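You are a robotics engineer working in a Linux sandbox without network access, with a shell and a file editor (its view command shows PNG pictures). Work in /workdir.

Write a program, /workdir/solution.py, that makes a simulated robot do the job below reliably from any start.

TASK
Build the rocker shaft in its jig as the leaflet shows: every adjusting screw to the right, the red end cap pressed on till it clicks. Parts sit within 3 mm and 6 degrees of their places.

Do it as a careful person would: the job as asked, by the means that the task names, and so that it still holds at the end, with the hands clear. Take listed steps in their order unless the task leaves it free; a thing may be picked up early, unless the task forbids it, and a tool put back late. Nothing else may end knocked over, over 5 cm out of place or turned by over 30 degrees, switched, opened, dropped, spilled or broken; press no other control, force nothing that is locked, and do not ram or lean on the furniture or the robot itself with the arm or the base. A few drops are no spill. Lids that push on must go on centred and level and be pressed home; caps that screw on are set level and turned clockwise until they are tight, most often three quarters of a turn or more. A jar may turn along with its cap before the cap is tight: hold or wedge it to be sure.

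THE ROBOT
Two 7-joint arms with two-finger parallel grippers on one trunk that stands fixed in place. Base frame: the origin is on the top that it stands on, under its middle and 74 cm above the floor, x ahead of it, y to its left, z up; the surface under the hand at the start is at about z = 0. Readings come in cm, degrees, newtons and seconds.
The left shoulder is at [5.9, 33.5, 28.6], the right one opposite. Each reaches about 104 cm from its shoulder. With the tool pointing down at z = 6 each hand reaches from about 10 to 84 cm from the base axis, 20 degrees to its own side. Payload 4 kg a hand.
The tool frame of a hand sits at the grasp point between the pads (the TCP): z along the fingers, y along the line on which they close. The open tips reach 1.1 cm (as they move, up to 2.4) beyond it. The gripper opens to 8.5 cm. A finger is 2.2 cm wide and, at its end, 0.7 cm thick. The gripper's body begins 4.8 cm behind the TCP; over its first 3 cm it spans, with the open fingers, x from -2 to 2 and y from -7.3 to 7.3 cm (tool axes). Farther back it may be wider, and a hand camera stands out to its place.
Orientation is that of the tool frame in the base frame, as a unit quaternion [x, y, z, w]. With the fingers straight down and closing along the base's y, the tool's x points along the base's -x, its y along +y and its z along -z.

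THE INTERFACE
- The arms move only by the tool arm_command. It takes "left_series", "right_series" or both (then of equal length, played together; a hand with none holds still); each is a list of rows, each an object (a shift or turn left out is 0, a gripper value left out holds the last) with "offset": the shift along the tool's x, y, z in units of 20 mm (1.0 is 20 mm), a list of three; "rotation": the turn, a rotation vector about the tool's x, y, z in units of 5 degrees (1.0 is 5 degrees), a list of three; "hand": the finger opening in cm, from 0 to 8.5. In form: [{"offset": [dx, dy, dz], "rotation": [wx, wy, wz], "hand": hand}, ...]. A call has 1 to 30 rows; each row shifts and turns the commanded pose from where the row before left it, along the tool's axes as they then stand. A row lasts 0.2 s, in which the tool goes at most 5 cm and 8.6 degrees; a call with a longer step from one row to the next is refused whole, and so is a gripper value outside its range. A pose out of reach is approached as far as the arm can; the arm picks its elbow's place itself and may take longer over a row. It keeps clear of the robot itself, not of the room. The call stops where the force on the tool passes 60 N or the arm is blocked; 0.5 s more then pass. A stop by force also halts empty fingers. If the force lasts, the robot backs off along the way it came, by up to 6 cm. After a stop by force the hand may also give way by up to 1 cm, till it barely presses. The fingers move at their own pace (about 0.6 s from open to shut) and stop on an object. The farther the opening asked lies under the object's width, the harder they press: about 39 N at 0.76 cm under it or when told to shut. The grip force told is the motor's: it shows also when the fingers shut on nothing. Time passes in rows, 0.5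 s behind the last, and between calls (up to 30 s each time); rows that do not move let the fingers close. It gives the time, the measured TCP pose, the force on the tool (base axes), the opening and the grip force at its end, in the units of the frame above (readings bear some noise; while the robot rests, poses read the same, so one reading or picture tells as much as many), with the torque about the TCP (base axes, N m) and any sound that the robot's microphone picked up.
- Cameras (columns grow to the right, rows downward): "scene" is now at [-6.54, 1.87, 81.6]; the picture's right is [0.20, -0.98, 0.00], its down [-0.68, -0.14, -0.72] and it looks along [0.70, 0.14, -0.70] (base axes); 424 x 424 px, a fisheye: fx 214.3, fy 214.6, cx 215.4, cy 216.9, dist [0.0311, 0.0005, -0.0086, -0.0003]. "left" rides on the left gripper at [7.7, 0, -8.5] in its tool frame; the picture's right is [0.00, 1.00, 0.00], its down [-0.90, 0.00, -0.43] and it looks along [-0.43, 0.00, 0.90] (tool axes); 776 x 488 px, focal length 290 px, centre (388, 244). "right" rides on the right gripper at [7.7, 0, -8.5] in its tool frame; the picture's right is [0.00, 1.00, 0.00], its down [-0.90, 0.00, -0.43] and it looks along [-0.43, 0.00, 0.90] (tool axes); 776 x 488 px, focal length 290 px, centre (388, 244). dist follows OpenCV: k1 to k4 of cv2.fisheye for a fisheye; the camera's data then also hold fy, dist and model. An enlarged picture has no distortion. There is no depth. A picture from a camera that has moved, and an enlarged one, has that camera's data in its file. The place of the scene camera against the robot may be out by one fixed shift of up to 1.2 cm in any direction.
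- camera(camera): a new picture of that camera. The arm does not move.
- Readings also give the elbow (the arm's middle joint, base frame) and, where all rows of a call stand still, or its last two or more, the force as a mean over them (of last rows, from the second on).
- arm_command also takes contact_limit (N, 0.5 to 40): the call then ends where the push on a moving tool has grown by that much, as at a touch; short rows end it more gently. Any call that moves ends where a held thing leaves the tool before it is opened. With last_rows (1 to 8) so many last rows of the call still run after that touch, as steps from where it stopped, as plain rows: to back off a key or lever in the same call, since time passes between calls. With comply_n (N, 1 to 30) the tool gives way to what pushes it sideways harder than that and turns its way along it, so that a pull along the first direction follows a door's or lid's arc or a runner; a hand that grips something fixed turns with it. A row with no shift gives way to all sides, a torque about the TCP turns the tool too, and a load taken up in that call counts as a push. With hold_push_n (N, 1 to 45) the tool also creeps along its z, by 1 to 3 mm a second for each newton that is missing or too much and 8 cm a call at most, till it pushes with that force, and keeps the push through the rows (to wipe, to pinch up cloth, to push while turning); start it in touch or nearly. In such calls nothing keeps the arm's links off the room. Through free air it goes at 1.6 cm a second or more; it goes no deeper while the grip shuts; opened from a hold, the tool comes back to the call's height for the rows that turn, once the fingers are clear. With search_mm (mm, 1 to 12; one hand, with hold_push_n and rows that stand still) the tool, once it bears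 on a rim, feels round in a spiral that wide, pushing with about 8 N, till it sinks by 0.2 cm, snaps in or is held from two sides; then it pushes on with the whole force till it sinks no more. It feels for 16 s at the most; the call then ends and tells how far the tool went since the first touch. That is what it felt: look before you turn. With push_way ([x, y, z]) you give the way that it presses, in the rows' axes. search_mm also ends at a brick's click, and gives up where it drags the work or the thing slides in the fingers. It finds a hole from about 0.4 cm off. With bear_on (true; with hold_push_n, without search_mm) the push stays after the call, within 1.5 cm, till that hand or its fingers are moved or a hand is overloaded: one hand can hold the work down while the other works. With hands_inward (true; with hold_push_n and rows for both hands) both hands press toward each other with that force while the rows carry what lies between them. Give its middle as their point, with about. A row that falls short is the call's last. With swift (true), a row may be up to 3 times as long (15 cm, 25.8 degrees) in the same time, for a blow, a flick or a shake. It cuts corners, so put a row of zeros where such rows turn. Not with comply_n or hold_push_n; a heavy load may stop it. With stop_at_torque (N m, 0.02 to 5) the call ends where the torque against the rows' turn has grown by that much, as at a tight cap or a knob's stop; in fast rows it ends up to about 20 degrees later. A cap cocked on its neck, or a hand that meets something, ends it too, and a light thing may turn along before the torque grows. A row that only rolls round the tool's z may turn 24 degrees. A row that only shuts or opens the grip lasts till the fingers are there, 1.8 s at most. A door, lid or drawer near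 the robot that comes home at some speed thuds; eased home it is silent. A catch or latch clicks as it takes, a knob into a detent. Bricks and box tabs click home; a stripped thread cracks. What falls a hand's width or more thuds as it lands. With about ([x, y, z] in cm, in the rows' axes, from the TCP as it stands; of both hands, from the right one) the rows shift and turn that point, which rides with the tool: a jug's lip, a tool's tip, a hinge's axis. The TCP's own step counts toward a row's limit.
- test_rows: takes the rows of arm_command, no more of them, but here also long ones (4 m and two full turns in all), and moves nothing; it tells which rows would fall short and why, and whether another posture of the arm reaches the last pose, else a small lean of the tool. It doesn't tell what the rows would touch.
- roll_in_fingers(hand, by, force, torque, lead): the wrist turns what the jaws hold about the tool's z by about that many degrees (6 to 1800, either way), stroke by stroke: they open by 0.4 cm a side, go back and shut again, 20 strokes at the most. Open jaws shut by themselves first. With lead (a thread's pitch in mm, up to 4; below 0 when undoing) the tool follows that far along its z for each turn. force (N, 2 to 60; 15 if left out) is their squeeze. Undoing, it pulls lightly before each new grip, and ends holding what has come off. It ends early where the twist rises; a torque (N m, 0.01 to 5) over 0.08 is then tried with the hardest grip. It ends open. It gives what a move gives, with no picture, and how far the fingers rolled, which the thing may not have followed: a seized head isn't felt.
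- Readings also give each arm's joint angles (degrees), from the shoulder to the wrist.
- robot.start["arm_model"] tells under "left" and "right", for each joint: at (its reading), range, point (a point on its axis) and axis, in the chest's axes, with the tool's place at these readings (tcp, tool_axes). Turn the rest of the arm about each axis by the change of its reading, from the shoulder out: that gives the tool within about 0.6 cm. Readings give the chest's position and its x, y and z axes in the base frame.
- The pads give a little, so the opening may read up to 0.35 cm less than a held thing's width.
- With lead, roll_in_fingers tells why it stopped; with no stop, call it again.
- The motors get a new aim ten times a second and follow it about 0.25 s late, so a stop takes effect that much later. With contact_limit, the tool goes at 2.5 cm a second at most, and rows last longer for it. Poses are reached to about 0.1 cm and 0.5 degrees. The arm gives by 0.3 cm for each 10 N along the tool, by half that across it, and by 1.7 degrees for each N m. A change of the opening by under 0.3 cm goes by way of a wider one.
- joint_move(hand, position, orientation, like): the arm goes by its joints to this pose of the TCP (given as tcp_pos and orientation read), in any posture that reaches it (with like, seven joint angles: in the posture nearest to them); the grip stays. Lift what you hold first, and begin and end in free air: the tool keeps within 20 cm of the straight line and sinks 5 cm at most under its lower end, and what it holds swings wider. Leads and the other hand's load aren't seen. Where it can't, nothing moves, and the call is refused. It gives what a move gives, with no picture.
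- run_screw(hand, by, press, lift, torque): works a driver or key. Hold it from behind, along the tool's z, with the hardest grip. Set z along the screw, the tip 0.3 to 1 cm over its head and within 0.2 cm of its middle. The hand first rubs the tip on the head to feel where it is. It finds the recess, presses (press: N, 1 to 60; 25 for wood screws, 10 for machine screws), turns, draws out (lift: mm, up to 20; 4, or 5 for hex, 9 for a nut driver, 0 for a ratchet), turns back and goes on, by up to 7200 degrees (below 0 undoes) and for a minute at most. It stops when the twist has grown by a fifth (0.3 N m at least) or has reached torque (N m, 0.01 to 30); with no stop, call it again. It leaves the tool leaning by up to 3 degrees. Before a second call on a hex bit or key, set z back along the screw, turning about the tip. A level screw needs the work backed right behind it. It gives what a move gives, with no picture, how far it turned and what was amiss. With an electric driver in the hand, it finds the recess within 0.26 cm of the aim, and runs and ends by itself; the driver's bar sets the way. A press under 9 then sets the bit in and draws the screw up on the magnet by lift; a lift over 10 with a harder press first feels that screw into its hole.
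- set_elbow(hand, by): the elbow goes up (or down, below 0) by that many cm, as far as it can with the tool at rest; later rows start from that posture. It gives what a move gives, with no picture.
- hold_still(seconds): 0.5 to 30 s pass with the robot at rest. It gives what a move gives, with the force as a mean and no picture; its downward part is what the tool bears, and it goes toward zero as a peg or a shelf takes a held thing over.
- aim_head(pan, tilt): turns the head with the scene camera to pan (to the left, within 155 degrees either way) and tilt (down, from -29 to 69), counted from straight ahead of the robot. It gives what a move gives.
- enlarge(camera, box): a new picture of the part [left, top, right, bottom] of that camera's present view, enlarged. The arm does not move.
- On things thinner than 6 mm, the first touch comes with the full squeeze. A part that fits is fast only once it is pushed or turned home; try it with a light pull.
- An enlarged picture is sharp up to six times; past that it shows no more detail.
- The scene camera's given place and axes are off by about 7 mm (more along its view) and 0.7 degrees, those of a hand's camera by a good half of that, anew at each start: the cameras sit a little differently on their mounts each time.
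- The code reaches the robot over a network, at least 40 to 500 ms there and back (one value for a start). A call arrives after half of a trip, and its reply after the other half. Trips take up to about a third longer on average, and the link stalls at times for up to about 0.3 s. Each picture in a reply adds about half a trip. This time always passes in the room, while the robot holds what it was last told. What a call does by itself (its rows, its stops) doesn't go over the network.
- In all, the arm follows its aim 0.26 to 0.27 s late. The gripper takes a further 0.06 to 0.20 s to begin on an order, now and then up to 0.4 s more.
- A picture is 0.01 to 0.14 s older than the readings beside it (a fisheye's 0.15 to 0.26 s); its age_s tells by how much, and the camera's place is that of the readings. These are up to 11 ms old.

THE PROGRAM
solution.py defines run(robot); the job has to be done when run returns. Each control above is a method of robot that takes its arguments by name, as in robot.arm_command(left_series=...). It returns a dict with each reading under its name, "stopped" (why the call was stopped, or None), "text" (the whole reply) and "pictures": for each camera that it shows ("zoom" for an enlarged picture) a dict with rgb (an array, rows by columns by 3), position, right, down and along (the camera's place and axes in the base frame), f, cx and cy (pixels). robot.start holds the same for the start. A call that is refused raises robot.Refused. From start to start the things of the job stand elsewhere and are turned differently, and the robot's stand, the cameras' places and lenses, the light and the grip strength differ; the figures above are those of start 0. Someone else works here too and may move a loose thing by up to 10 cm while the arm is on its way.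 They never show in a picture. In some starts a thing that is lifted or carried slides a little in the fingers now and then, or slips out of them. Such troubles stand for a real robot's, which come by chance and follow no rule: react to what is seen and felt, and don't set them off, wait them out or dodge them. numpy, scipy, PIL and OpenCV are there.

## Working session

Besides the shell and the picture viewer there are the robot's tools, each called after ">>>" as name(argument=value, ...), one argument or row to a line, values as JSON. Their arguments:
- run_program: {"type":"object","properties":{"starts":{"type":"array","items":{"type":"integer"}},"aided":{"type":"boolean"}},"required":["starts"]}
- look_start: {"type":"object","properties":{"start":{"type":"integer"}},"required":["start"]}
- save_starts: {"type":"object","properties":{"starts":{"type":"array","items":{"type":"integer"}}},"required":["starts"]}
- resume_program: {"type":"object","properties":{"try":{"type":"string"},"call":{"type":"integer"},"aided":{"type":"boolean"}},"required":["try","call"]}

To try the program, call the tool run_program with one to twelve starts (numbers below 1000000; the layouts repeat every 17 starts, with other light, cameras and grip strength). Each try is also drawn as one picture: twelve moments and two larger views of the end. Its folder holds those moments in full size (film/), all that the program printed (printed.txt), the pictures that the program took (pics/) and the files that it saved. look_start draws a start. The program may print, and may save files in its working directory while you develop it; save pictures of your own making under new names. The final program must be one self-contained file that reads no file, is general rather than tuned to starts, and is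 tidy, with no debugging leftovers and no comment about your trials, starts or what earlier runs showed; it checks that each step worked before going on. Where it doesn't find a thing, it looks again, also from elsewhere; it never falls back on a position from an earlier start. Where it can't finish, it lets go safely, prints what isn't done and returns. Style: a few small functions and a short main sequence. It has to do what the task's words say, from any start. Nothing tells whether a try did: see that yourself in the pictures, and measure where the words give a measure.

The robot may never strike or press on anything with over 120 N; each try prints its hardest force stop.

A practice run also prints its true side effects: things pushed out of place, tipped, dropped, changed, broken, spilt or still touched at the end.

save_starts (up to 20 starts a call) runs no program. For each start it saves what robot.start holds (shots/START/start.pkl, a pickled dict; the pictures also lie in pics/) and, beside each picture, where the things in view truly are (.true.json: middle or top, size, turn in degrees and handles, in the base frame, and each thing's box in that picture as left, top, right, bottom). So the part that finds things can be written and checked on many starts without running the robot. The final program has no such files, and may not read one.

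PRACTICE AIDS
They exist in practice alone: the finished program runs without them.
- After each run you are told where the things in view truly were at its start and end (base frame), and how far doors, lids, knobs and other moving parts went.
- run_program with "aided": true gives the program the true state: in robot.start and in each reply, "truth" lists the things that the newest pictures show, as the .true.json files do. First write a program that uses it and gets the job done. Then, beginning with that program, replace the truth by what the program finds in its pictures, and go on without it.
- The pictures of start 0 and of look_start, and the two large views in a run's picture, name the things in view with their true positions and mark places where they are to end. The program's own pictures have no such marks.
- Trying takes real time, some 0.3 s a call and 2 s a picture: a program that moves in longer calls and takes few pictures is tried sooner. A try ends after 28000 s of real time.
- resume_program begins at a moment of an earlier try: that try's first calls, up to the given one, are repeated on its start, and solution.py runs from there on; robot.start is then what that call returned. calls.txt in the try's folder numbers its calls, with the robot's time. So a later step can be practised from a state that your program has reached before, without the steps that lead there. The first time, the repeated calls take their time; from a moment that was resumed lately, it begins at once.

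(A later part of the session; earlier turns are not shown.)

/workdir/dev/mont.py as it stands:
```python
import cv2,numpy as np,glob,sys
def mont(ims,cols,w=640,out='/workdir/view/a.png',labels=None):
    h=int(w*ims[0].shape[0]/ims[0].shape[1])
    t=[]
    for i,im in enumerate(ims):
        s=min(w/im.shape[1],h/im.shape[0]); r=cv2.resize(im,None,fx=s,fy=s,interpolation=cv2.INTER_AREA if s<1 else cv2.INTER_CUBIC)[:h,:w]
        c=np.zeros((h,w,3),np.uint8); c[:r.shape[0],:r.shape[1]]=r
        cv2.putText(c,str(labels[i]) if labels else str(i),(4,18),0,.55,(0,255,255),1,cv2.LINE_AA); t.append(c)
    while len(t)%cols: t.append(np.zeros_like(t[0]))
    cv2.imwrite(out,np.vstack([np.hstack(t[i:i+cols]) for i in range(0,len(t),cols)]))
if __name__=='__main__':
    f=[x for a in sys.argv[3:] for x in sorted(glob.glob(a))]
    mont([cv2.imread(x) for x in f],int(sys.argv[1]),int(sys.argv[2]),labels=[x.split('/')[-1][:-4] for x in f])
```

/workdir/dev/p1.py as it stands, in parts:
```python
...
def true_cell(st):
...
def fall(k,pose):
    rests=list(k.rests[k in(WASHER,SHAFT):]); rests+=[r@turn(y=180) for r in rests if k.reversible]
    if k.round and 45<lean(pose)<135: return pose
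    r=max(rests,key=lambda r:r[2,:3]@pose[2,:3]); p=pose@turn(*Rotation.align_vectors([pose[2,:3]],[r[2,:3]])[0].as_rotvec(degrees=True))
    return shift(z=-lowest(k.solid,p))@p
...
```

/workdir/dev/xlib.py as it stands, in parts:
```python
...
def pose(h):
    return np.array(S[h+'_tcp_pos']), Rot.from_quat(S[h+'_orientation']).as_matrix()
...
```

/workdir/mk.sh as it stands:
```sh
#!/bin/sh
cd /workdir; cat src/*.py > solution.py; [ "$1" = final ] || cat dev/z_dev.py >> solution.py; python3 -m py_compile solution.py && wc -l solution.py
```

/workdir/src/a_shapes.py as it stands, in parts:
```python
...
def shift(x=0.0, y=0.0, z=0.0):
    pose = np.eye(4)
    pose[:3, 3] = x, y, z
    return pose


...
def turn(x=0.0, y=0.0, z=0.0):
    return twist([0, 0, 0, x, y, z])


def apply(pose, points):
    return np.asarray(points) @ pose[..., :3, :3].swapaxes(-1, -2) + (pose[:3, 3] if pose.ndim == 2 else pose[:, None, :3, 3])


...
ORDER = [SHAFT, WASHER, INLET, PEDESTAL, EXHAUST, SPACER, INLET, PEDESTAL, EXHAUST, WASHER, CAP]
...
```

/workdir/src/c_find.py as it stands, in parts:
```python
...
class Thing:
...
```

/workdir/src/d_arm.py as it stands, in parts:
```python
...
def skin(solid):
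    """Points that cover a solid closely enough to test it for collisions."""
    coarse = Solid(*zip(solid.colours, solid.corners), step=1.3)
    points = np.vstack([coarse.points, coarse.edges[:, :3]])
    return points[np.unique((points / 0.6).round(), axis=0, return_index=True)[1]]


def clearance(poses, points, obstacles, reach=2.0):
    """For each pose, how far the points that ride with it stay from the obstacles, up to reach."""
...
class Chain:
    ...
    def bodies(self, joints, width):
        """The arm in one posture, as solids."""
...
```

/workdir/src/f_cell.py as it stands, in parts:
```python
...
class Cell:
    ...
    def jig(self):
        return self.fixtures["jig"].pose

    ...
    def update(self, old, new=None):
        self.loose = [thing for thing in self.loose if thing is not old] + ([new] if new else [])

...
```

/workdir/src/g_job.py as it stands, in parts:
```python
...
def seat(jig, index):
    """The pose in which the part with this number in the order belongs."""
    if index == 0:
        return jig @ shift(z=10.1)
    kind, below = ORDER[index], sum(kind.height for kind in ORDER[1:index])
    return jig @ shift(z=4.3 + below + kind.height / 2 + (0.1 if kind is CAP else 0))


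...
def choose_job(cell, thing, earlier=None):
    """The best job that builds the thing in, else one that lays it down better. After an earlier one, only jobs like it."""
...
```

```bash
cd /workdir && cat src/f_cell.py && cat dev/z_dev.py && cat dev/p1.py
```

```text
# ---------------------------------------------------------------- what is known about the bench

class Cell:
    """The two arms, the head camera, and everything that has been found on the bench."""

    def __init__(self, robot):
        self.robot = robot
        self.arms = [Arm(robot, side) for side in ("left", "right")]
        robot.aim_head(pan=0, tilt=69)
        self.head = View.of(robot.camera(camera="scene")["pictures"]["scene"])
        self.head_error = np.eye(4)
        self.fixtures = {}  # by name
        self.loose, self.built = [], []
        self.failures = []  # the arm and the tool's pose of each grasp that went wrong
        self.phantoms = []  # things that a closer look didn't bear out
        self.pending = None  # a part that may be on the shaft but hasn't passed its check
        self.clicked = False  # whether the cap was heard to click
        self.plan = None  # the head's last view of the whole bench
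        self.rng = np.random.default_rng(0)
        for arm in self.arms:
            self.choose_parking(arm, [-30])

    @property
    def jig(self):
        return self.fixtures["jig"].pose

    def bodies(self, without=None):
        return [(MAST, np.eye(4))] + [t.body for t in [*self.fixtures.values(), *self.loose, *self.built] if t is not without]

    def obstacles(self, arm, without=None, parked=True):
        other = self.arms[arm is self.arms[0]]
        return self.bodies(without) + other.chain.bodies(other.parking if parked else other.joints, 8.5)

    def failed(self, arm, tool):
        return sum(other is arm and alike(tool, pose) for other, pose in self.failures)

    def update(self, old, new=None):
        self.loose = [thing for thing in self.loose if thing is not old] + ([new] if new else [])

    def enlarged(self, middle, half):
        middle = np.add(self.head.centre, np.multiply(middle, self.head.focal))
        half *= self.head.focal
        picture = self.robot.enlarge(camera="scene", box=np.r_[middle - half, middle + half].tolist())["pictures"]["zoom"]
        view = View.of(picture, [body for arm in self.arms for body in arm.chain.bodies(arm.joints, round(arm.width, 1))])
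        return replace(view, pose=self.head_error @ view.pose)

    def head_view(self, point):
        """A close view from the head of what is at this point."""
        ray = unit(apply(inv(self.head_error @ self.head.pose), point))
        return self.enlarged(unit(ray[:2]) * np.arccos(ray[2]), 0.165)

    def survey(self):
        """Finds the fixtures and the parts that are still to be built in, as the head sees them."""
        tiles = [self.enlarged((across, down), 0.26) for down in (-0.245, 0.245) for across in (-0.495, 0, 0.495)]
        plan = self.plan = Plan(tiles, (-25, -75), (90, 70))
        self.loose = []
        if "jig" not in self.fixtures:
            jig = surest(plan.find(JIG, self.bodies()))
            if not jig or jig.evidence < 10:
                raise Setback("the jig is not in view")
            self.fixtures.update(jig=jig, wall=plan.find_wall(jig.pose))
        self.fixtures.update({thing.kind.name: thing for thing in (plan.find_leaflet(self.jig), plan.find_bin()) if thing})
        for kind in SHAFT_HOLDER, WASHER_HOLDER:
            holder = surest(plan.find(kind, self.bodies(self.fixtures.get(kind.name))))
            if holder and holder.evidence > 1.5:
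                self.fixtures[kind.name] = holder
        wanted = ORDER[len(self.built):]
        if SHAFT in wanted and SHAFT_HOLDER.name in self.fixtures:
            shaft = Thing.fitted(SHAFT, self.fixtures[SHAFT_HOLDER.name].pose @ SHAFT.rests[0], [plan.view], self.bodies())
            if shaft.clarity > 0.3:
                self.loose, wanted = [shaft], wanted[1:]
        self.loose += plan.find_parts(wanted, self.bodies(), self.phantoms)

    def send(self, arm, posture):
        """Brings the empty hand to a posture; the other arm makes room first."""
        other = self.arms[arm is self.arms[0]]
        for mover, goal in (other, other.parking), (arm, posture):
            if mover.off(goal) > 1.5:
                obstacles = self.obstacles(mover, parked=False) + ([self.pending.body] if self.pending else [])
                stops = plan_swing(mover, goal, obstacles, self.rng)
                if not stops:
                    raise Setback("the arm has no free way")
                for stop in stops:
                    mover.swing(stop)

    def park(self):
        """Takes both hands out of the way, first the one that is nearer to the middle."""
        self.send(*[(arm, arm.parking) for arm in sorted(self.arms, key=lambda arm: abs(arm.pose[1, 3]))][1])

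    def choose_parking(self, arm, bearings=range(60, -31, -15)):
        outward = np.sign(arm.chain.foot[1])
        tools = np.array([shift(*arm.chain.foot) @ turn(z=outward * bearing) @ shift(27, 0, 46) @ pointing_down(-90)
                          for bearing in bearings])
        joints = arm.chain.solve(tools, 0)
        costs = arm.chain.strain(joints, self.bodies()) + crowding(tools, 8.5, self.bodies(), 1.5)
        arm.parking = joints[np.argmin(costs + np.arange(len(costs)) / 10)]

    def view_from(self, arm, point, distance, bearings):
        """Brings the hand's camera to look down at a point from the first of the bearings that is handy."""
        aim = unit(np.array([-0.4, 0, 0.92])) * distance + arm.camera.pose[:3, 3]
        tools = np.array([shift(*point) @ pointing_down(bearing - 90, tilt) @ shift(*-aim) for bearing in bearings for tilt in (0, 15, -15)])
        obstacles = self.obstacles(arm)
        joints, costs = postures(arm, tools, obstacles)
        costs += crowding(tools, 8.5, [*obstacles, arm.chain.column], 1.9) + np.arange(len(tools)) / 5
        if costs.min() == np.inf:
            return False
        self.send(arm, joints[costs.argmin()])
        return True

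    def jig_views(self, arm=None):
        """Views of the shaft from the head and from a hand: this one where it stands, else one that is brought there."""
        foot, middle, top = apply(self.jig, [(0, 0, 4), (0, 0, 10), (0, 0, 19)])
        views = [self.head_view(middle)]
        arm = arm or next((arm for arm in self.arms if self.view_from(arm, middle, 30, heading(self.jig[:3, 1]) + np.array([0, 30, -30]))), None)
        return views + ([arm.look([foot, top], 5)] if arm else [])

    def search(self, kind):
        """Looks for a part with the hands' cameras, first where most of the bench is hidden from the head."""
        grid = apply(self.jig, box(range(-42, 43, 2), range(-36, 19, 2), (1,)))
        hidden = grid[self.plan.view.hidden(grid, [self.fixtures["jig"].body, (MAST, np.eye(4))])]
        points = apply(self.jig, box((-30, -12, 12, 30), (-26, -8, 10), (0,)))
        for point in sorted(points, key=lambda point: -(norm(hidden - point, axis=1) < 16).sum()):
            for arm in sorted(self.arms, key=lambda arm: norm(arm.pose[:3, 3] - point)):
                if self.view_from(arm, point, 32, range(0, 360, 45)):
                    found = Plan([arm.look(point, 21)], point[:2] - 30, point[:2] + 30).find_parts([kind], self.bodies())
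                    self.loose += found
                    if found:
                        return found
                    break
        raise Setback(f"no {kind.name} is to be seen")

    def calibrate(self, arm):
        """Looks at the jig from several sides, which tells both where it is and how the camera sits on the hand."""
        views, places, yaw = [], [], heading(self.jig[:3, 0])
        middle = apply(self.jig, [0, 0, 4])
        for bearing in 20, -70, -160:
            if self.view_from(arm, middle, 31, [yaw + bearing + more for more in (0, 20, -20, 40, -40)]):
                view = arm.look(middle, 13.5)
                _, pose = Plan([view], middle[:2] - 22, middle[:2] + 22).best_match(JIG.solid, [self.jig], 4)
                views.append(view)
                places.append(Thing.fitted(JIG, pose, [view], self.bodies(self.fixtures["jig"])).pose)
        if len(views) < 2:
            raise Setback("the hand cannot get to see the jig")
        pose = shift(*np.mean([place[:3, 3] - places[0][:3, 3] for place in places], axis=0)) @ places[0]
        mount = shift(*np.mean([(pose - place)[:3, 3] @ view.pose[:3, :3] for view, place in zip(views, places)], axis=0))
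        for _ in range(2):
            pose, more = fit([view.on(mount) for view in views], JIG.solid, pose, (0.5, 0.5, 0, 0, 0, 1), camera_freedom=(0.4,) * 6)
            mount = mount @ more
        if agreement([view.on(mount) for view in views], JIG.solid, pose)[0] < 0.42:
            raise Setback("the views of the jig don't agree")
        arm.jig, arm.mount = pose, arm.mount @ mount

    def align_head(self):
        """Corrects the head camera's place by the jig, which the hands have measured."""
        view = self.head_view(apply(self.jig, [0, 0, 8]))
        seen = self.jig
        for freedom in (0.5, 0.5, 0.5, 0, 0, 1), (0.5, 0.5, 1, 0.7, 0.7, 1):
            seen = fit([view], JIG.solid, seen, freedom)[0]
        self.fixtures["jig"] = Thing(JIG, between(self.arms[0].jig, self.arms[1].jig, 0.5))
        self.head_error = self.jig @ inv(seen)

    def get_ready(self):
        self.survey()
        for arm in self.arms:
            self.choose_parking(arm)
        for arm in sorted(self.arms, key=lambda arm: abs(arm.pose[1, 3])):
            if arm.jig is None:
                self.calibrate(arm)
        self.park()
        self.align_head()
        self.survey()


# ================================================================ development logging
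import sys as _sys, pickle as _pickle, time as _time, traceback as _tb
np.set_printoptions(precision=2, suppress=True, linewidth=200)
_NAMES = {'rocker shaft': SHAFT, 'thrust washer': WASHER, 'inlet rocker': INLET, 'exhaust rocker': EXHAUST, 'rocker pedestal': PEDESTAL,
          'spacer tube': SPACER, 'end cap': CAP}
_S = {'n': 0, 't': 0.0, 'truth': [], 'log': []}


def _d(p):
    return np.r_[p[:3, 3], heading(p[:3, 0]), lean(p)]


def _say(*a):
    _print(f"[{_S['n']} {_S['t']:.0f}s]", *a, file=_S.get('out'), flush=True)


import builtins as _b
_print = _b.print


def print(*a):
    if _S.get('out'):
        _say('>>>', *a)
    _print(*[str(x)[-130:] if _S.get('out') else x for x in a])


def _true(kind, place):
    c = [x for x in _S['truth'] if _NAMES.get(x['name']) is kind]
    if c:
        x = min(c, key=lambda x: norm(np.subtract(x['centre'], place)))
        return f"TRUE {x['centre']} {x['yaw']} {x['tilt']}"
    return ''


def _strip(r):
    return {**r, 'pictures': {k: {a: b for a, b in p.items() if a != 'rgb'} for k, p in r.get('pictures', {}).items()}}


class _Rec:
    def __init__(self, robot):
        self._r, self.start, self.Refused = robot, robot.start, robot.Refused
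        _S['log'].append(('start', {}, _strip(robot.start)))

    def __getattr__(self, name):
        def call(**kw):
            _S['n'] += 1
            try:
                r = getattr(self._r, name)(**kw)
            except self.Refused as e:
                _S['log'].append((name, kw, str(e)))
                _say('REFUSED', name, str(e)[:150])
                raise
            _S['log'].append((name, kw, _strip(r)))
            _S['t'] = r.get('time_s', _S['t'])
            if r.get('truth'):
                _S['truth'] = r['truth']['things'] if isinstance(r['truth'], dict) else r['truth']
            heard = [l for l in r['text'].split('\n') if 'heard' in l]
            if r.get('stopped') or heard:
                _say(name, 'STOP', str(r.get('stopped'))[:110], heard or '')
            return r
        return call


def _wrap(name, show, owner=None):
    f = getattr(owner, name) if owner else globals()[name]

    def g(*a, **k):
        t = _time.process_time()
        r = f(*a, **k)
        s = show(r, *a, **k)
        if s:
            _say(name, s, f"({_time.process_time() - t:.1f})")
        return r
    setattr(owner, name, g) if owner else globals().__setitem__(name, g)


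def _th(t):
    return f"{t.kind.name} {_d(t.pose)} c{t.clarity:.2f} {_true(t.kind, t.middle)}" if t else 'None'


def _job(j):
    if not j:
        return 'None'
    g = j.grasp
    P = j.goal.pose @ inv(g.hold)
    return (f"{j.arm.side[0]} cost {j.cost:.1f} lean {180 - lean(g.tool):.0f}>{180 - lean(P):.0f} w{g.width} z{j.way[1][2, 3]:.0f} "
            f"q{j.posture.round().astype(int)}" + ('' if j.goal.final else f' SETDOWN{j.goal.stage} to {_d(j.goal.pose).round()}'))


def _hold(r, cell, arm, grasp, *a):
    e = inv(grasp.hold) @ r
    return f"w{arm.width} d{(r - grasp.hold)[:3, 3]} rot{spin(r @ inv(grasp.hold))} part {_d(arm.pose @ r)} {_true(grasp.thing.kind, (arm.pose @ r)[:3, 3])}"


_wrap('choose_job', lambda r, *a, **k: _job(r))
_wrap('examine', lambda r, *a: _th(r[1]))
_wrap('measure_hold', _hold)
_wrap('set_right', lambda r, c, i, p: f"{r.side}")
_wrap('agreement', lambda r, v, s, *a: f"shaft {r[0]:.2f} {r[1]:.1f}" if _sys._getframe(2).f_code.co_name == 'build_in' else '')
_judged = Thing.fitted.__func__
Thing.fitted = classmethod(lambda cls, *a, **k: _S.__setitem__('fit', _judged(cls, *a, **k)) or _S['fit'])
_wrap('on_shaft', lambda ok, c, i, v: (r := _S['fit']) and f"{'YES' if ok else 'NO'} {_th(r)} dz {(r.pose - seat(c.jig, i))[2, 3]:.2f} dyaw {heading((inv(c.jig) @ r.pose)[:3, 0]):.1f} each {[round(float(agreement([x], *r.body, [c.fixtures['jig'].body] + [t.body for t in c.built[:i]])[0]), 2) for x in v]}")
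_wrap('take', lambda r, cell, arm, *a: f"w{arm.width}")
_wrap('lower', lambda r, cell, job: f"tcp {job.arm.pose[:3, 3]}")
_wrap('calibrate', lambda r, c, arm: f"{arm.side} jig {_d(arm.jig)} mount {arm.mount[:3, 3]} {spin(arm.mount)}", Cell)
_wrap('survey', lambda r, c: f"{list(c.fixtures)} " + ' '.join(f"{t.kind.name[:3]}{t.place.round().astype(int)}{'' if lean(t.pose) < 5 else '/%d' % lean(t.pose)}" for t in c.loose), Cell)
_run = run


def run(robot):
    if type(robot).__name__ != 'Replay':
        _S['out'] = open('dev.txt', 'w')
    try:
        _run(_Rec(robot))
    except Exception:
        print(_tb.format_exc())
    finally:
        _say('END')
        if type(robot).__name__ != 'Replay':
            _pickle.dump(_S['log'], open('log.pkl', 'wb'))
"""planner on fallen parts: number of steps to the jig"""
from s1 import *
def put(a,q): a.joints=q.copy(); a.pose=a.chain.frames(q[None])[0][0]
Arm.swing=put
def truth(st): return pickle.load(open(glob.glob(f'/workdir/runs/*_start{st}/x5.pkl')[0],'rb'))[-1]
def true_cell(st):
    c=Cell(Fake(st)); c.survey(); tr=truth(st); c.loose=[]
    for x in tr:
        k=NAMES.get(x['name'])
        if k: c.loose.append(Thing(k,shift(*x['centre'])@turn(z=x['yaw'])@shift(*-(k.solid.low+k.solid.high)/2*[1,1,0])))
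    sh=[x for x in tr if x['name']=='shaft holder']
    if sh:
        d=shift(*(np.array(sh[0]['centre'][:2])-c.fixtures['shaft holder'].place[:2]))
        for n,f in c.fixtures.items(): f.pose=d@f.pose
    for x in tr:
        if x['name']=='washer holder': c.fixtures['washer holder'].pose=shift(*x['centre'][:2])@turn(z=x['yaw'])
    for a in c.arms: c.choose_parking(a); a.jig=c.jig; put(a,a.parking)
    return c
def jd(job):
    g=job.grasp; P=job.goal.pose@inv(g.hold)
    return f"{job.arm.side[0]}{job.goal.stage} c{job.cost:.1f} {180-lean(g.tool):.0f}>{180-lean(P):.0f} w{g.width} z{lowest(g.thing.kind.solid,job.way[1]@g.hold):.0f}"
def fall(k,pose):
    rests=list(k.rests[k in(WASHER,SHAFT):]); rests+=[r@turn(y=180) for r in rests if k.reversible]
    if k.round and 45<lean(pose)<135: return pose
    r=max(rests,key=lambda r:r[2,:3]@pose[2,:3]); p=pose@turn(*Rotation.align_vectors([pose[2,:3]],[r[2,:3]])[0].as_rotvec(degrees=True))
    return shift(z=-lowest(k.solid,p))@p
if __name__=='__main__':
    st=int(sys.argv[1]); c=true_cell(st); rng=np.random.default_rng(st); L=list(c.loose)
    for idx,rest in [(0,1),(0,1),(0,1),(1,1),(2,1),(2,2),(3,1),(3,2),(4,1),(4,3),(5,1),(8,2),(9,1),(10,1),(10,2)]:
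        k=ORDER[idx]; c.built=[Thing(ORDER[i],seat(c.jig,i)) for i in range(idx)]; c.loose=list(L)
        for kk in ORDER[:idx+1]:
            x=[t for t in c.loose if t.kind is kk]
            if x: old=min(x,key=lambda t:norm(t.place-c.jig[:3,3])); c.update(old)
        while True:
            p=c.jig[:3,3]+(old.place-c.jig[:3,3])*rng.random()+rng.normal(0,5,3); t=Thing(k,shift(*p[:2])@turn(z=rng.random()*360)@k.rests[rest])
            if clearance(t.pose[None],skin(k.solid),c.bodies()+[a.chain.column for a in c.arms])>0.1: break
        out=f"{k.name[:7]} r{rest} {t.place[:2].round()}"; t0=time.time()
        for n in range(4):
            c.loose.append(t); j=choose_job(c,t); c.update(t); out+=' | '+(jd(j) if j else 'NONE')
            if not j or j.goal.final: break
            t=Thing(k,fall(k,j.goal.pose))
        print(out,f'{time.time()-t0:.0f}s',flush=True)
```

```bash
cd /workdir && cat src/g_job.py
```

```text
# ---------------------------------------------------------------- the steps for one part

SHAFT_TOP = 18.7
FEELING = [(0, 0)] * 2 + [radius * turn(z=angle)[:2, 0] for radius in (0.15, 0.3) for angle in (0, 180, 60, 240, 120, 300)]


def seat(jig, index):
    """The pose in which the part with this number in the order belongs."""
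    if index == 0:
        return jig @ shift(z=10.1)
    kind, below = ORDER[index], sum(kind.height for kind in ORDER[1:index])
    return jig @ shift(z=4.3 + below + kind.height / 2 + (0.1 if kind is CAP else 0))


def jig_goals(cell, arm, kind):
    pose = seat(arm.jig, len(cell.built))
    bottom = lowest(kind.solid, pose)
    heights = SHAFT_TOP + 1.2 - bottom, max(0.0, 16.3 - bottom) + 0.3 * (kind is WASHER), max(0.6, 17.4 - bottom)
    heights = (3.7, 0.0, 1.2) if kind is SHAFT else heights
    yaws = range(0, 360, 30) if kind.round else [0]
    flips = [0, 180] if kind.reversible else [0]
    return [Goal(pose @ turn(z=yaw) @ turn(y=flip), *heights, shun=arm.jig[:3, 1] * (kind is SHAFT)) for yaw in yaws for flip in flips]


def righted(thing):
    """The thing turned onto a side that is nearer to upright, or so far that it falls onto it."""
    kind, lies = thing.kind, []
    rests = [rest for rest in kind.rests[kind in (WASHER, SHAFT):] if lean(rest) < max(10, lean(thing.pose) - 45)]
    for rest in rests + [rest @ turn(y=180) for rest in rests if kind.reversible]:
        tipping = Rotation.align_vectors([thing.pose[2, :3]], [rest[2, :3]])[0].as_rotvec(degrees=True)
        shortfalls = (0, 14) if 45 < lean(rest) < 135 else (0, 15, 30)
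        lies += [thing.pose @ turn(*tipping - short * unit(tipping)) for short in shortfalls if short <= norm(tipping) < 125]
    return [turn(z=yaw) @ lie for lie in lies for yaw in range(0, 360, 45)]


def handier(thing):
    """The thing as it lies, but with its top toward the robot if it lies on its side."""
    yaws = np.array([155, 180, 205]) - heading(thing.pose[:3, 2]) if 45 < lean(thing.pose) < 135 else range(0, 360, 90)
    return [turn(z=yaw) @ thing.pose for yaw in yaws]


def bench_goals(cell, thing, stage):
    """Free places on the bench where the thing can be laid down for a new grip."""
    solid, obstacles = thing.kind.solid, cell.obstacles(cell.arms[0], thing) + [cell.arms[0].chain.column]
    spots = apply(cell.jig, box(range(-28, 29, 4), range(-16, 13, 4), (0,)))
    room = clearance(np.array([shift(*spot) for spot in spots]), np.array([[0, 0, 0.5]]), obstacles, 12)
    way = norm(spots - thing.place, axis=1)
    costs = (12 - room) / 4 + norm(spots - cell.jig[:3, 3], axis=1) / 20 + way / 50
    costs[(room < 6) | (spots[:, 0] < 18) | (way < 6 * (stage - 1))] = np.inf
    lies = [shift(*-lie[:2, 3], 0.1 - lowest(solid, lie)) @ lie for lie in (righted if stage == 1 else handier)(thing)]
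    goals = [Goal(shift(*spots[i]) @ lie, 3.4, 0.9, 3.4, costs[i], stage) for i in np.argsort(costs)[:8:2] if costs[i] < np.inf for lie in lies]
    return [goal for goal in goals if clearance(goal.pose[None], skin(solid), obstacles) > 1]


def choose_job(cell, thing, earlier=None):
    """The best job that builds the thing in, else one that lays it down better. After an earlier one, only jobs like it."""
    arms = [earlier.arm] if earlier else sorted(cell.arms, key=lambda arm: norm(arm.pose[:3, 3] - thing.place))
    for stage, cramped in product([earlier.goal.stage] if earlier else range(3), (False, True)):
        ways, jobs = grasps(thing, [*thing.kind.grips, *(thing.kind.handles if stage else ())], cramped), []
        for arm in arms:
            choices = [replace(grasp, cost=grasp.cost + 3 * cell.failed(arm, grasp.tool))
                       for grasp in ways if not earlier or alike(earlier.grasp.tool, grasp.tool)]
            goals = bench_goals(cell, thing, stage) if stage else jig_goals(cell, arm, thing.kind)
            obstacles = cell.obstacles(arm, thing)
            job = plan_job(arm, within_reach(arm, choices, obstacles, from_here=bool(earlier)), goals, obstacles)
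            jobs += [job] if job else []
            if job and job.cost < 2:
                break
        if jobs:
            return min(jobs, key=lambda job: job.cost)


def examine(cell, arm, thing):
    """Takes a close look at a thing: the view, and the thing as it lies."""
    kind, screens = thing.kind, cell.bodies(thing)
    view = arm.look(thing.points, 7)
    plan = Plan([view], thing.place[:2] - 18, thing.place[:2] + 18)
    if kind is SHAFT and lean(thing.pose) < 10:
        holder = Thing.fitted(SHAFT_HOLDER, plan.match(*cell.fixtures[SHAFT_HOLDER.name].body, 3)[1], [view], [thing.body])
        cell.fixtures[SHAFT_HOLDER.name] = holder
        found = [Thing.fitted(SHAFT, holder.pose @ SHAFT.rests[0], [view], cell.bodies(thing))]
    else:
        found = plan.find(kind, screens, spots=[plan.pixel(thing.middle)])
        as_seen = Thing.fitted(kind, thing.pose, [view], screens)
        found.append(replace(as_seen, evidence=0.7 * as_seen.evidence))
    best = surest(found)
    if best.clarity < 0.5:
        rise = view.pose[:3, 3] - best.place
        askew = [Thing.fitted(kind, shift(*rise / rise[2] * height) @ other.pose, [view], screens, (0.4, 0.4, 0.4, 12, 12, 12))
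                 for other in found for height in (0, 1, 3)]
        best = surest([best] + [replace(other, evidence=0.75 * other.evidence) for other in askew])
    if best.clarity < 0.38:
        cell.phantoms.append(thing)
        raise Setback(f"the {kind.name} is no longer where it was seen")
    cell.update(thing, best)
    return view, best


def approach(cell, thing):
    """Brings a hand over the thing, with a job that fits what the hand sees from there and that the arm can do."""
    for _ in range(4):
        job = choose_job(cell, thing)
        if not job:
            raise Setback(f"the {thing.kind.name} lies out of reach")
        cell.failures.append((job.arm, job.grasp.tool))
        job.arm.grip(job.grasp.opening)
        cell.send(job.arm, job.posture)
        view, thing = examine(cell, job.arm, thing)
        cell.failures.pop()
        job = choose_job(cell, thing, job)
        if job:
            if job.arm.can_follow([job.grasp.tool @ LOOK_BACK, job.grasp.tool, *job.way]):
                return job, view
            cell.failures.append((job.arm, job.grasp.tool))
    raise Setback(f"no arm gets at the {thing.kind.name}")


def take(cell, arm, grasp, view, firmly=True):
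    """Looks once more from close by, closes the fingers on the thing and checks the grip."""
    thing = grasp.thing
    if abs(arm.width - grasp.opening) > 0.3:
        arm.grip(grasp.opening)
    arm.go(grasp.tool @ LOOK_BACK, grasp.tool @ shift(z=-3.5), pace=2.5)
    close = arm.look(thing.points, 2)
    seen = Thing.fitted(thing.kind, thing.pose, [view, close], cell.bodies(thing))
    if Thing.judged(thing.kind, seen.pose, [close], cell.bodies(thing)).clarity < 0.33:
        raise Setback(f"the {thing.kind.name} has moved")
    tool = shift(*seen.place - thing.place) @ grasp.tool
    arm.settle(tool @ shift(z=-2.6), within=0.1)
    arm.move(arm.shifted(*(tool - arm.pose)[:3, 3]), pace=0.4, contact_limit=6)
    if apart(arm.pose, tool)[0] > 0.35:
        cell.failures.append((arm, tool))
        raise Setback(f"the fingers met something at the {thing.kind.name}")
    arm.grip(0 if firmly else grasp.width)
    if abs(arm.width - grasp.width) > 0.5:
        cell.failures.append((arm, tool))
        raise Setback(f"the fingers didn't get hold of the {thing.kind.name}")
    cell.update(thing)


def check_held(arm, grasp):
    if arm.width < grasp.width - 0.7:
        raise Setback(f"the {grasp.thing.kind.name} slipped out")


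def measure_hold(cell, arm, grasp, expected):
    """The part's pose in the tool's frame, as the cameras show it. It may have slid down or tipped between the pads."""
    check_held(arm, grasp)
    thing = Thing(grasp.thing.kind, arm.pose @ expected)
    kind, screens = thing.kind, cell.bodies()
    views = [arm.look(thing.points, 1.5), cell.head_view(thing.place)] if kind is SHAFT else [arm.look(thing.points, 1.5)]
    pads = arm.pose @ shift(z=tip_reach(grasp.width) - 0.7)

    def fitted(pose, slide=0.3, tip=8):
        return Thing.fitted(kind, pose, views, screens, (0.3, 0.05, slide, 1.5, tip, 0 if kind.round else 4), inv(pose) @ pads)

    firm, loose = fitted(thing.pose, 0.04, 0.7), fitted(thing.pose)
    best = loose if loose.clarity > firm.clarity + 0.015 else firm
    if best.clarity < 0.5:
        tilts = np.linspace(-30, 30, 2 * int(kind.length + 2) + 1)
        poses = [shift(z=-drop) @ pads @ turn(y=tilt) @ inv(pads) @ thing.pose
                 for drop in np.arange(-0.4, min(kind.height / 2 + 0.5, 3.5), 0.4) for tilt in tilts]
        poses.sort(key=lambda pose: -agreement(views, kind.solid, pose, screens, 0.12)[0])
        best = max([best, *map(fitted, poses[:4])], key=lambda found: found.clarity)
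    return inv(arm.pose) @ best.pose if best.clarity > 0.35 else expected


def least_height(cell, arm, grasp, home, start):
    """How far above its home pose the hand has to stay, coming down from start cm above it."""
    heights = np.arange(0, start + 0.1, 0.1)
    room = clearance(np.array([shift(z=height) @ home for height in heights]), skin(gripper(round(grasp.width + 0.5, 1))),
                     [*cell.obstacles(arm, grasp.thing), BENCH])
    return heights[room < 0.1].max(initial=-0.2) + 0.1


def lower(cell, job):
    """Leads the held part down to its goal as far as the hand has room, feeling around if it meets a rim."""
    arm, grasp, goal = job.arm, job.grasp, job.goal
    kind, hold = grasp.thing.kind, grasp.hold
    for aside in FEELING:
        hold = measure_hold(cell, arm, grasp, hold)
        home = shift(*aside) @ goal.pose @ inv(hold)
        stop = least_height(cell, arm, grasp, home, goal.entry)
        if stop > goal.least + 0.6 or lean(home) < 120:
            break
        foot = apply(hold @ inv(goal.pose), [*goal.pose[:2, 3], lowest(kind.solid, goal.pose)])
        arm.settle(shift(z=goal.entry - 0.9) @ home, foot)
        touched = arm.move(arm.shifted(z=-1), pace=0.12, contact_limit=5 if kind is SHAFT else 9)["stopped"]
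        pressing = kind is CAP and goal.final
        if not touched and not pressing:
            arm.move(arm.shifted(z=home[2, 3] + stop - arm.pose[2, 3]), pace=0.4, contact_limit=12)
        check_held(arm, grasp)
        if arm.pose[2, 3] - home[2, 3] < max(stop + 0.3, goal.caught):
            if pressing:
                press(cell, arm)
            return
        arm.go(arm.shifted(z=home[2, 3] + goal.entry - arm.pose[2, 3]), pace=0.7)
    cell.failures.append((arm, grasp.tool))
    raise Setback(f"the {kind.name} wouldn't go on")


def press(cell, arm):
    """Presses the cap straight down and listens for its click."""
    cell.clicked |= "snap" in arm.move(arm.shifted(z=-1.2), pace=0.15, contact_limit=30)["text"]


def let_go(arm, height):
    """Opens the fingers a little, lets the part settle and draws the hand straight up to this height."""
    arm.command([{"hand": float(min(8.5, arm.width + 0.55))}, {}, {}, {}])
    arm.move(arm.shifted(z=max(1, height - arm.pose[2, 3])), pace=2.5)


def carry(cell, job):
    """Brings the held part to its goal and lets it go there; if that fails, puts it back where it lay."""
    arm = job.arm
    cell.pending = Thing(job.grasp.thing.kind, job.goal.pose) if job.goal.final else None
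    try:
        arm.go(arm.shifted(z=min(3, job.way[0][2, 3] - arm.pose[2, 3])), pace=1)
        arm.go(*job.way, pace=3)
        lower(cell, job)
    except Setback:
        check_held(arm, job.grasp)
        passed = np.argmin([apart(arm.pose, pose)[0] for pose in job.way])
        arm.go(*job.way[max(passed - 1, 0)::-1], pace=3)
        arm.move(job.grasp.tool, pace=0.5, contact_limit=6)
        raise
    let_go(arm, job.way[-1][2, 3] + 4)


def put_on(cell, kind):
    """Brings a part of this kind into the jig, laying it down on the way if it needs a new grip. Returns the arm."""
    things = [thing for thing in cell.loose if thing.kind is kind] or cell.search(kind)
    thing = min(things, key=lambda thing: norm(thing.place - cell.jig[:3, 3]))
    for _ in range(4):
        job, view = approach(cell, thing)
        take(cell, job.arm, job.grasp, view)
        carry(cell, job)
        if job.goal.final:
            return job.arm
        thing = Thing(kind, job.goal.pose)
        cell.update(None, thing)
    raise Setback(f"the {kind.name} can't be laid handily")


# ---------------------------------------------------------------- checking and correcting

def on_shaft(cell, index, views):
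    """The part with this number where these views show it, at its seat or above it; or None."""
    kind, pose = ORDER[index], seat(cell.jig, index)
    screens = [cell.fixtures["jig"].body] + [thing.body for k, thing in enumerate(cell.built) if k != index]
    top = 2 if kind is SHAFT else 0.1 if index < len(cell.built) - 1 else SHAFT_TOP + 0.3 - lowest(kind.solid, pose)
    poses = [shift(z=height) @ pose for height in np.arange(0, top, 0.15)]
    poses += [pose @ turn(z=yaw) for yaw in range(-60, 61, 4) if kind.handles]
    best = surest(Thing.judged(kind, other, views, screens) for other in poses)
    part = Thing.fitted(kind, best.pose, views, screens, (0.04, 0.04, 0.15, 0.5, 0.5, 0 if kind.round else 4))
    return part if part.clarity > (0.52 if kind.round else 0.42) else None


def sits(cell, index, part):
    miss = inv(seat(cell.jig, index)) @ part.pose
    return miss[2, 3] < (0.45 if part.kind is not CAP or cell.clicked else 0.2) and (not part.kind.handles or abs(heading(miss[:3, 0])) < 3.5)


def set_right(cell, index, part):
    """Takes a part that is on the shaft but turned or too high, and leads it toward its place. Returns the arm."""
    pose, options = seat(cell.jig, index), []
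    height = max(0.0, part.place[2] - pose[2, 3])
    only_turned = bool(part.kind.handles) and height < 0.45
    cell.pending = part
    for arm in cell.arms:
        ways = grasps(part, part.kind.handles if only_turned else part.kind.grips)
        for grasp, posture, cost in within_reach(arm, ways, cell.obstacles(arm, part)):
            stop = least_height(cell, arm, grasp, pose @ inv(grasp.hold), height)
            options += [(cost + stop + 3 * cell.failed(arm, grasp.tool), arm, grasp, posture, stop)] if stop <= height else []
    if not options:
        raise Setback(f"no arm gets at the {part.kind.name} on the shaft")
    _, arm, grasp, posture, stop = min(options, key=lambda option: option[0])
    arm.grip(grasp.opening)
    cell.send(arm, posture)
    take(cell, arm, grasp, arm.look(part.points, 7), firmly=not only_turned)
    if part.kind is CAP:
        press(cell, arm)
    else:
        way = [between(part.pose, shift(z=max(stop, 0)) @ pose, share) @ inv(grasp.hold) for share in (0.25, 0.5, 0.75, 1)]
        arm.move(*way, pace=0.2, contact_limit=12)
    arm.grip(grasp.opening)
    arm.go(arm.pose @ LOOK_BACK, pace=2.5)
    return arm


def build_in(cell):
    """Brings the next part to its place in the jig and makes sure that it sits there."""
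    index = len(cell.built)
    kind = ORDER[index]
    if cell.pending:
        views = cell.jig_views()
        if index and agreement(views, *cell.built[0].body, cell.bodies(cell.built[0]))[0] < 0.3:
            raise Failure("the shaft has come out of the jig")
        cell.pending = on_shaft(cell, index, views)
    part = cell.pending or on_shaft(cell, index, cell.jig_views(put_on(cell, kind)))
    if part and not sits(cell, index, part):
        part = on_shaft(cell, index, cell.jig_views(set_right(cell, index, part)))
    if not part or not sits(cell, index, part):
        raise Setback(f"the {kind.name} doesn't sit in its place")
    cell.built.append(part)
    cell.pending = None


def check_rockers(cell):
    """Looks whether a rocker has been turned since it was built in, and if so turns it back."""
    views = cell.jig_views()
    for index, kind in enumerate(ORDER):
        part = kind.handles and on_shaft(cell, index, views)
        if part and not sits(cell, index, part):
            cell.built[index] = part
            set_right(cell, index, part)
            raise Setback(f"the {kind.name} had turned")


# ---------------------------------------------------------------- the job

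def free_hands(cell):
    for arm in cell.arms:
        if arm.off(arm.parking) > 1.5:
            let_go(arm, 26)
    cell.park()


def insist(cell, step, tries):
    """Does a step. After a setback it frees the hands, looks over the bench and begins the step anew."""
    trouble = None
    for _ in range(tries):
        try:
            if trouble:
                free_hands(cell)
                cell.survey()
            return step(cell)
        except (Setback, cell.robot.Refused) as setback:
            trouble = setback
            print(f"Setback: {setback}.")
    raise Failure(trouble)


def run(robot):
    cell = Cell(robot)
    try:
        insist(cell, Cell.get_ready, 4)
        for _ in ORDER:
            insist(cell, build_in, 12)
        insist(cell, check_rockers, 5)
        print("The rocker shaft is built.")
    except Failure as failure:
        print(f"Not done: {failure}. Not built in: {', '.join(kind.name for kind in ORDER[len(cell.built):]) or 'nothing'}.")
    with suppress(Failure):
        insist(cell, free_hands, 3)
```

View /workdir/start0/pics/000_scene.png

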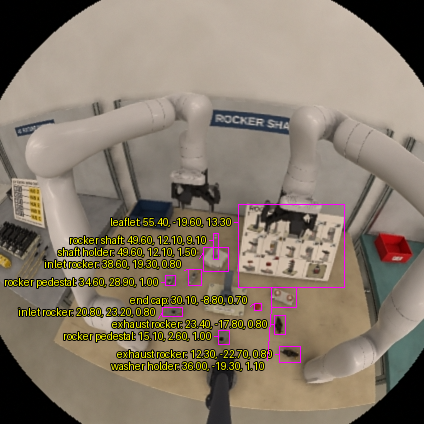

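```bash
cd /workdir && ./mk.sh && cd dev && (OMP_NUM_THREADS=1 python3 p1.py 19 > /tmp/p19.txt 2>&1 &) ; cd /workdir/dev && OMP_NUM_THREADS=1 timeout 550 python3 p1.py 21; cat /tmp/p19.txt; cat s1.py | head -40; cat t.py
```

```text
1615 solution.py
shaft r1 [ 41. -13.] | NONE 1s
shaft r1 [32. -7.] | r2 c8.0 0>0 w1.6 z6 | r2 c5.5 0>0 w1.6 z22 | r2 c3.1 0>0 w1.6 z3 | r2 c2.8 0>0 w1.6 z3 5s
shaft r1 [38. -7.] | NONE 1s
washer r1 [ 34. -11.] | r0 c3.3 20>20 w2.78 z3 1s
inlet r r1 [  9. -12.] | l1 c15.8 33>43 w7.6 z22 | r1 c10.7 20>40 w7.6 z3 | r0 c2.4 0>0 w2.55 z3 2s
inlet r r2 [ 14. -15.] | l2 c10.8 0>0 w7.6 z3 | r1 c9.8 20>40 w7.6 z3 | l0 c1.3 0>0 w2.55 z3 2s
pedesta r1 [ 34. -29.] | l1 c6.2 20>40 w3.8 z3 | r0 c5.7 20>20 w4.4 z3 1s
pedesta r2 [ 33. -27.] | r1 c8.5 45>15 w4.4 z3 | l0 c1.5 0>0 w3.8 z3 1s
exhaust r1 [ 14. -22.] | l2 c7.2 20>20 w2.55 z3 | r1 c11.7 45>31 w7.1 z6 | r0 c11.8 45>45 w7.1 z3 4s
exhaust r3 [ 20. -28.] | l2 c9.7 0>0 w7.1 z3 | r2 c7.7 20>20 w7.1 z3 | r2 c8.0 20>20 w7.1 z3 | r2 c7.7 20>20 w7.1 z3 4s
spacer r1 [ 13. -20.] | l2 c6.6 0>0 w2.28 z3 | r0 c7.5 45>45 w2.28 z3 1s
exhaust r2 [ 37. -24.] | r2 c8.8 0>0 w7.1 z3 | l1 c9.7 20>40 w7.1 z3 | r0 c2.3 0>0 w2.55 z3 2s
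washer r1 [ 34. -14.] | NONE 6s
end cap r1 [ 36. -34.] | r2 c3.1 0>0 w2.56 z3 | r1 c5.7 33>49 w2.56 z3 | l1 c11.7 33>41 w2.56 z22 | l0 c2.7 20>20 w2.56 z3 7s
end cap r2 [ 41. -27.] | r0 c7.2 45>45 w2.56 z6 0s
shaft r1 [21.  9.] | l0 c6.3 45>47 w1.6 z3 0s
shaft r1 [22. 11.] | r2 c3.6 0>0 w1.6 z3 | r2 c2.8 0>0 w1.6 z3 | r0 c8.2 45>47 w1.6 z3 3s
shaft r1 [46. 11.] | l0 c5.7 45>47 w1.6 z3 0s
washer r1 [ 33. -12.] | r0 c1.7 0>0 w2.78 z3 1s
inlet r r1 [26. 29.] | r1 c11.1 33>43 w7.6 z3 | r2 c6.3 0>0 w7.6 z3 | r2 c5.6 0>0 w7.6 z3 | r2 c6.3 0>0 w7.6 z3 4s
inlet r r2 [48. 21.] | r0 c14.5 45>45 w7.6 z6 0s
pedesta r1 [56. 15.] | r1 c5.8 20>40 w3.8 z6 | r0 c2.7 0>0 w3.8 z3 1s
pedesta r2 [34. 18.] | NONE 1s
exhaust r1 [21. -1.] | r1 c13.9 33>43 w7.1 z3 | l1 c9.7 20>40 w7.1 z3 | l0 c2.2 0>0 w2.55 z3 3s
exhaust r3 [ 14. -13.] | l1 c9.7 20>40 w7.1 z3 | l0 c2.4 0>0 w2.55 z3 1s
spacer r1 [23. -9.] | r0 c6.4 45>45 w2.28 z6 0s
exhaust r2 [ 0. -9.] | NONE 1s
washer r1 [44. -4.] | r0 c1.6 0>0 w2.78 z3 1s
end cap r1 [32. -9.] | r1 c6.6 33>43 w2.56 z3 | l2 c1.7 0>0 w2.56 z3 | l2 c1.4 0>0 w2.56 z3 | l2 c1.7 0>0 w2.56 z3 6s
end cap r2 [34. -7.] | l0 c7.5 45>45 w2.56 z3 1s
"""head survey on the saved layouts"""
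from t import *
NAMES={'rocker shaft': SHAFT, 'thrust washer': WASHER, 'inlet rocker': INLET, 'exhaust rocker': EXHAUST, 'rocker pedestal': PEDESTAL,'spacer tube': SPACER, 'end cap': CAP}
class Fake:
    Refused=Exception
    def __init__(s,st):
        s.start=pickle.load(open(f'/workdir/shots/{st%17}/start.pkl','rb')); s.D=pickle.load(open(glob.glob(f'/workdir/runs/*_start{st}/x5.pkl')[0],'rb')); s.i=0
    def aim_head(s,**k): pass
    def camera(s,camera): return {'pictures':{'scene':s.D[0]}}
    def enlarge(s,camera,box): s.i+=1; return {'pictures':{'zoom':s.D[1+(s.i-1)%6]}}
if __name__=='__main__':
  for st in map(int,sys.argv[1:]):
    t0=time.time(); r=Fake(st); c=Cell(r)
    for a in c.arms: a.chain.bodies=lambda *x,a=a: [a.chain.column]
    c.survey(); tr=r.D[-1]; msg=[]; used=[]
    for t in c.loose:
        x=[x for x in tr if NAMES.get(x['name']) is t.kind and norm(np.subtract(x['centre'],t.middle)[:2])<3]; used+=x
        dy=wrapped(heading(t.pose[:3,0])-x[0]['yaw']) if x and not t.kind.round else 0
        if not x or lean(t.pose)>5 or abs(dy)>7 or abs(t.middle[2]-x[0]['centre'][2])>.3: msg.append(f"BAD {t.kind.name[:5]}{desc(t.pose).round().astype(int)} c{t.clarity:.2f} {'dy%.0f'%dy if x else 'none'}")
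    msg+=[f"MISS {x['name'][:8]}{x['centre'][:2]}" for x in tr if x['name'] in NAMES and not any(x is u for u in used)]
    print(st,len(c.fixtures),len(c.loose),f'minc {min(t.clarity for t in c.loose):.2f} {time.time()-t0:.0f}s',*msg,flush=True)
import sys,glob,pickle,time
sys.path.insert(0,'/workdir/dev')
from mont import mont
for _f in sorted(glob.glob('/workdir/src/*.py')): exec(compile(open(_f).read(),_f,'exec'))
np.set_printoptions(precision=3,suppress=True,linewidth=170)
def draw(view,items,screens=(),k=1,im=None,col=(0,255,0)):
    if im is None: im=cv2.resize(view.rgb.astype(np.uint8)[...,::-1],None,fx=k,fy=k,interpolation=cv2.INTER_CUBIC)
    for s,p in items:
        for u in outline(view,s,p,screens)[2]: cv2.circle(im,tuple((((u+.5)*k-.5)*16).round().astype(int)),14,col,-1,cv2.LINE_AA,4)
    return im
def crop(view,im,s,p,k,pad=15):
    u=view.project(apply(p,s.points))*k; lo=np.maximum(u.min(0)-pad,0).astype(int); hi=(u.max(0)+pad).astype(int)
    return im[lo[1]:hi[1],lo[0]:hi[0]]
def desc(p): return np.r_[p[:3,3],heading(p[:3,0]),lean(p)]
```

```bash
cd /workdir/dev && cat > p2.py <<'EOF'
"""draw the fallen-part cases that the planner cannot do"""
from p1 import *
def cases(st,c):
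    rng=np.random.default_rng(st); L=list(c.loose)
    for idx,rest in [(0,1),(0,1),(0,1),(1,1),(2,1),(2,2),(3,1),(3,2),(4,1),(4,3),(5,1),(8,2),(9,1),(10,1),(10,2)]:
        k=ORDER[idx]; c.built=[Thing(ORDER[i],seat(c.jig,i)) for i in range(idx)]; c.loose=list(L)
        for kk in ORDER[:idx+1]:
            x=[t for t in c.loose if t.kind is kk]
            if x: old=min(x,key=lambda t:norm(t.place-c.jig[:3,3])); c.update(old)
        while True:
            p=c.jig[:3,3]+(old.place-c.jig[:3,3])*rng.random()+rng.normal(0,5,3); t=Thing(k,shift(*p[:2])@turn(z=rng.random()*360)@k.rests[rest])
            if clearance(t.pose[None],skin(k.solid),c.bodies()+[a.chain.column for a in c.arms])>0.1: break
        yield t
def top(c,t,extra=()):
    im=np.full((500,600,3),255,np.uint8)
    def px(p): return np.c_[300-p[:,1]*5,430-p[:,0]*5].astype(np.int32)
    for s,p in c.bodies()+[a.chain.column for a in c.arms]:
        for cs in s.corners: cv2.polylines(im,[cv2.convexHull(px(apply(p,cs)))],True,(0,0,0))
    for x,col in [(t,(0,0,255))]+[(e,(255,0,0)) for e in extra]:
        for cs in x.kind.solid.corners: cv2.polylines(im,[cv2.convexHull(px(apply(x.pose,cs)))],True,col)
    return im
if __name__=='__main__':
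    ims=[]
    for st,ks in (21,(0,2,12,9)),(19,(7,4)):
        c=true_cell(st)
        for i,t in enumerate(cases(st,c)):
            if i in ks:
                ex=[]; u=t
                for n in range(3):
                    c.loose.append(u); j=choose_job(c,u); c.update(u)
                    if not j or j.goal.final: break
                    u=Thing(t.kind,fall(t.kind,j.goal.pose)); ex.append(u)
                ims.append(top(c,t,ex))
    cv2.imwrite('/workdir/view/a.png',np.vstack([np.hstack(ims[:3]),np.hstack(ims[3:])]))
EOF
OMP_NUM_THREADS=1 python3 p2.py
```

```text
(no output)
```

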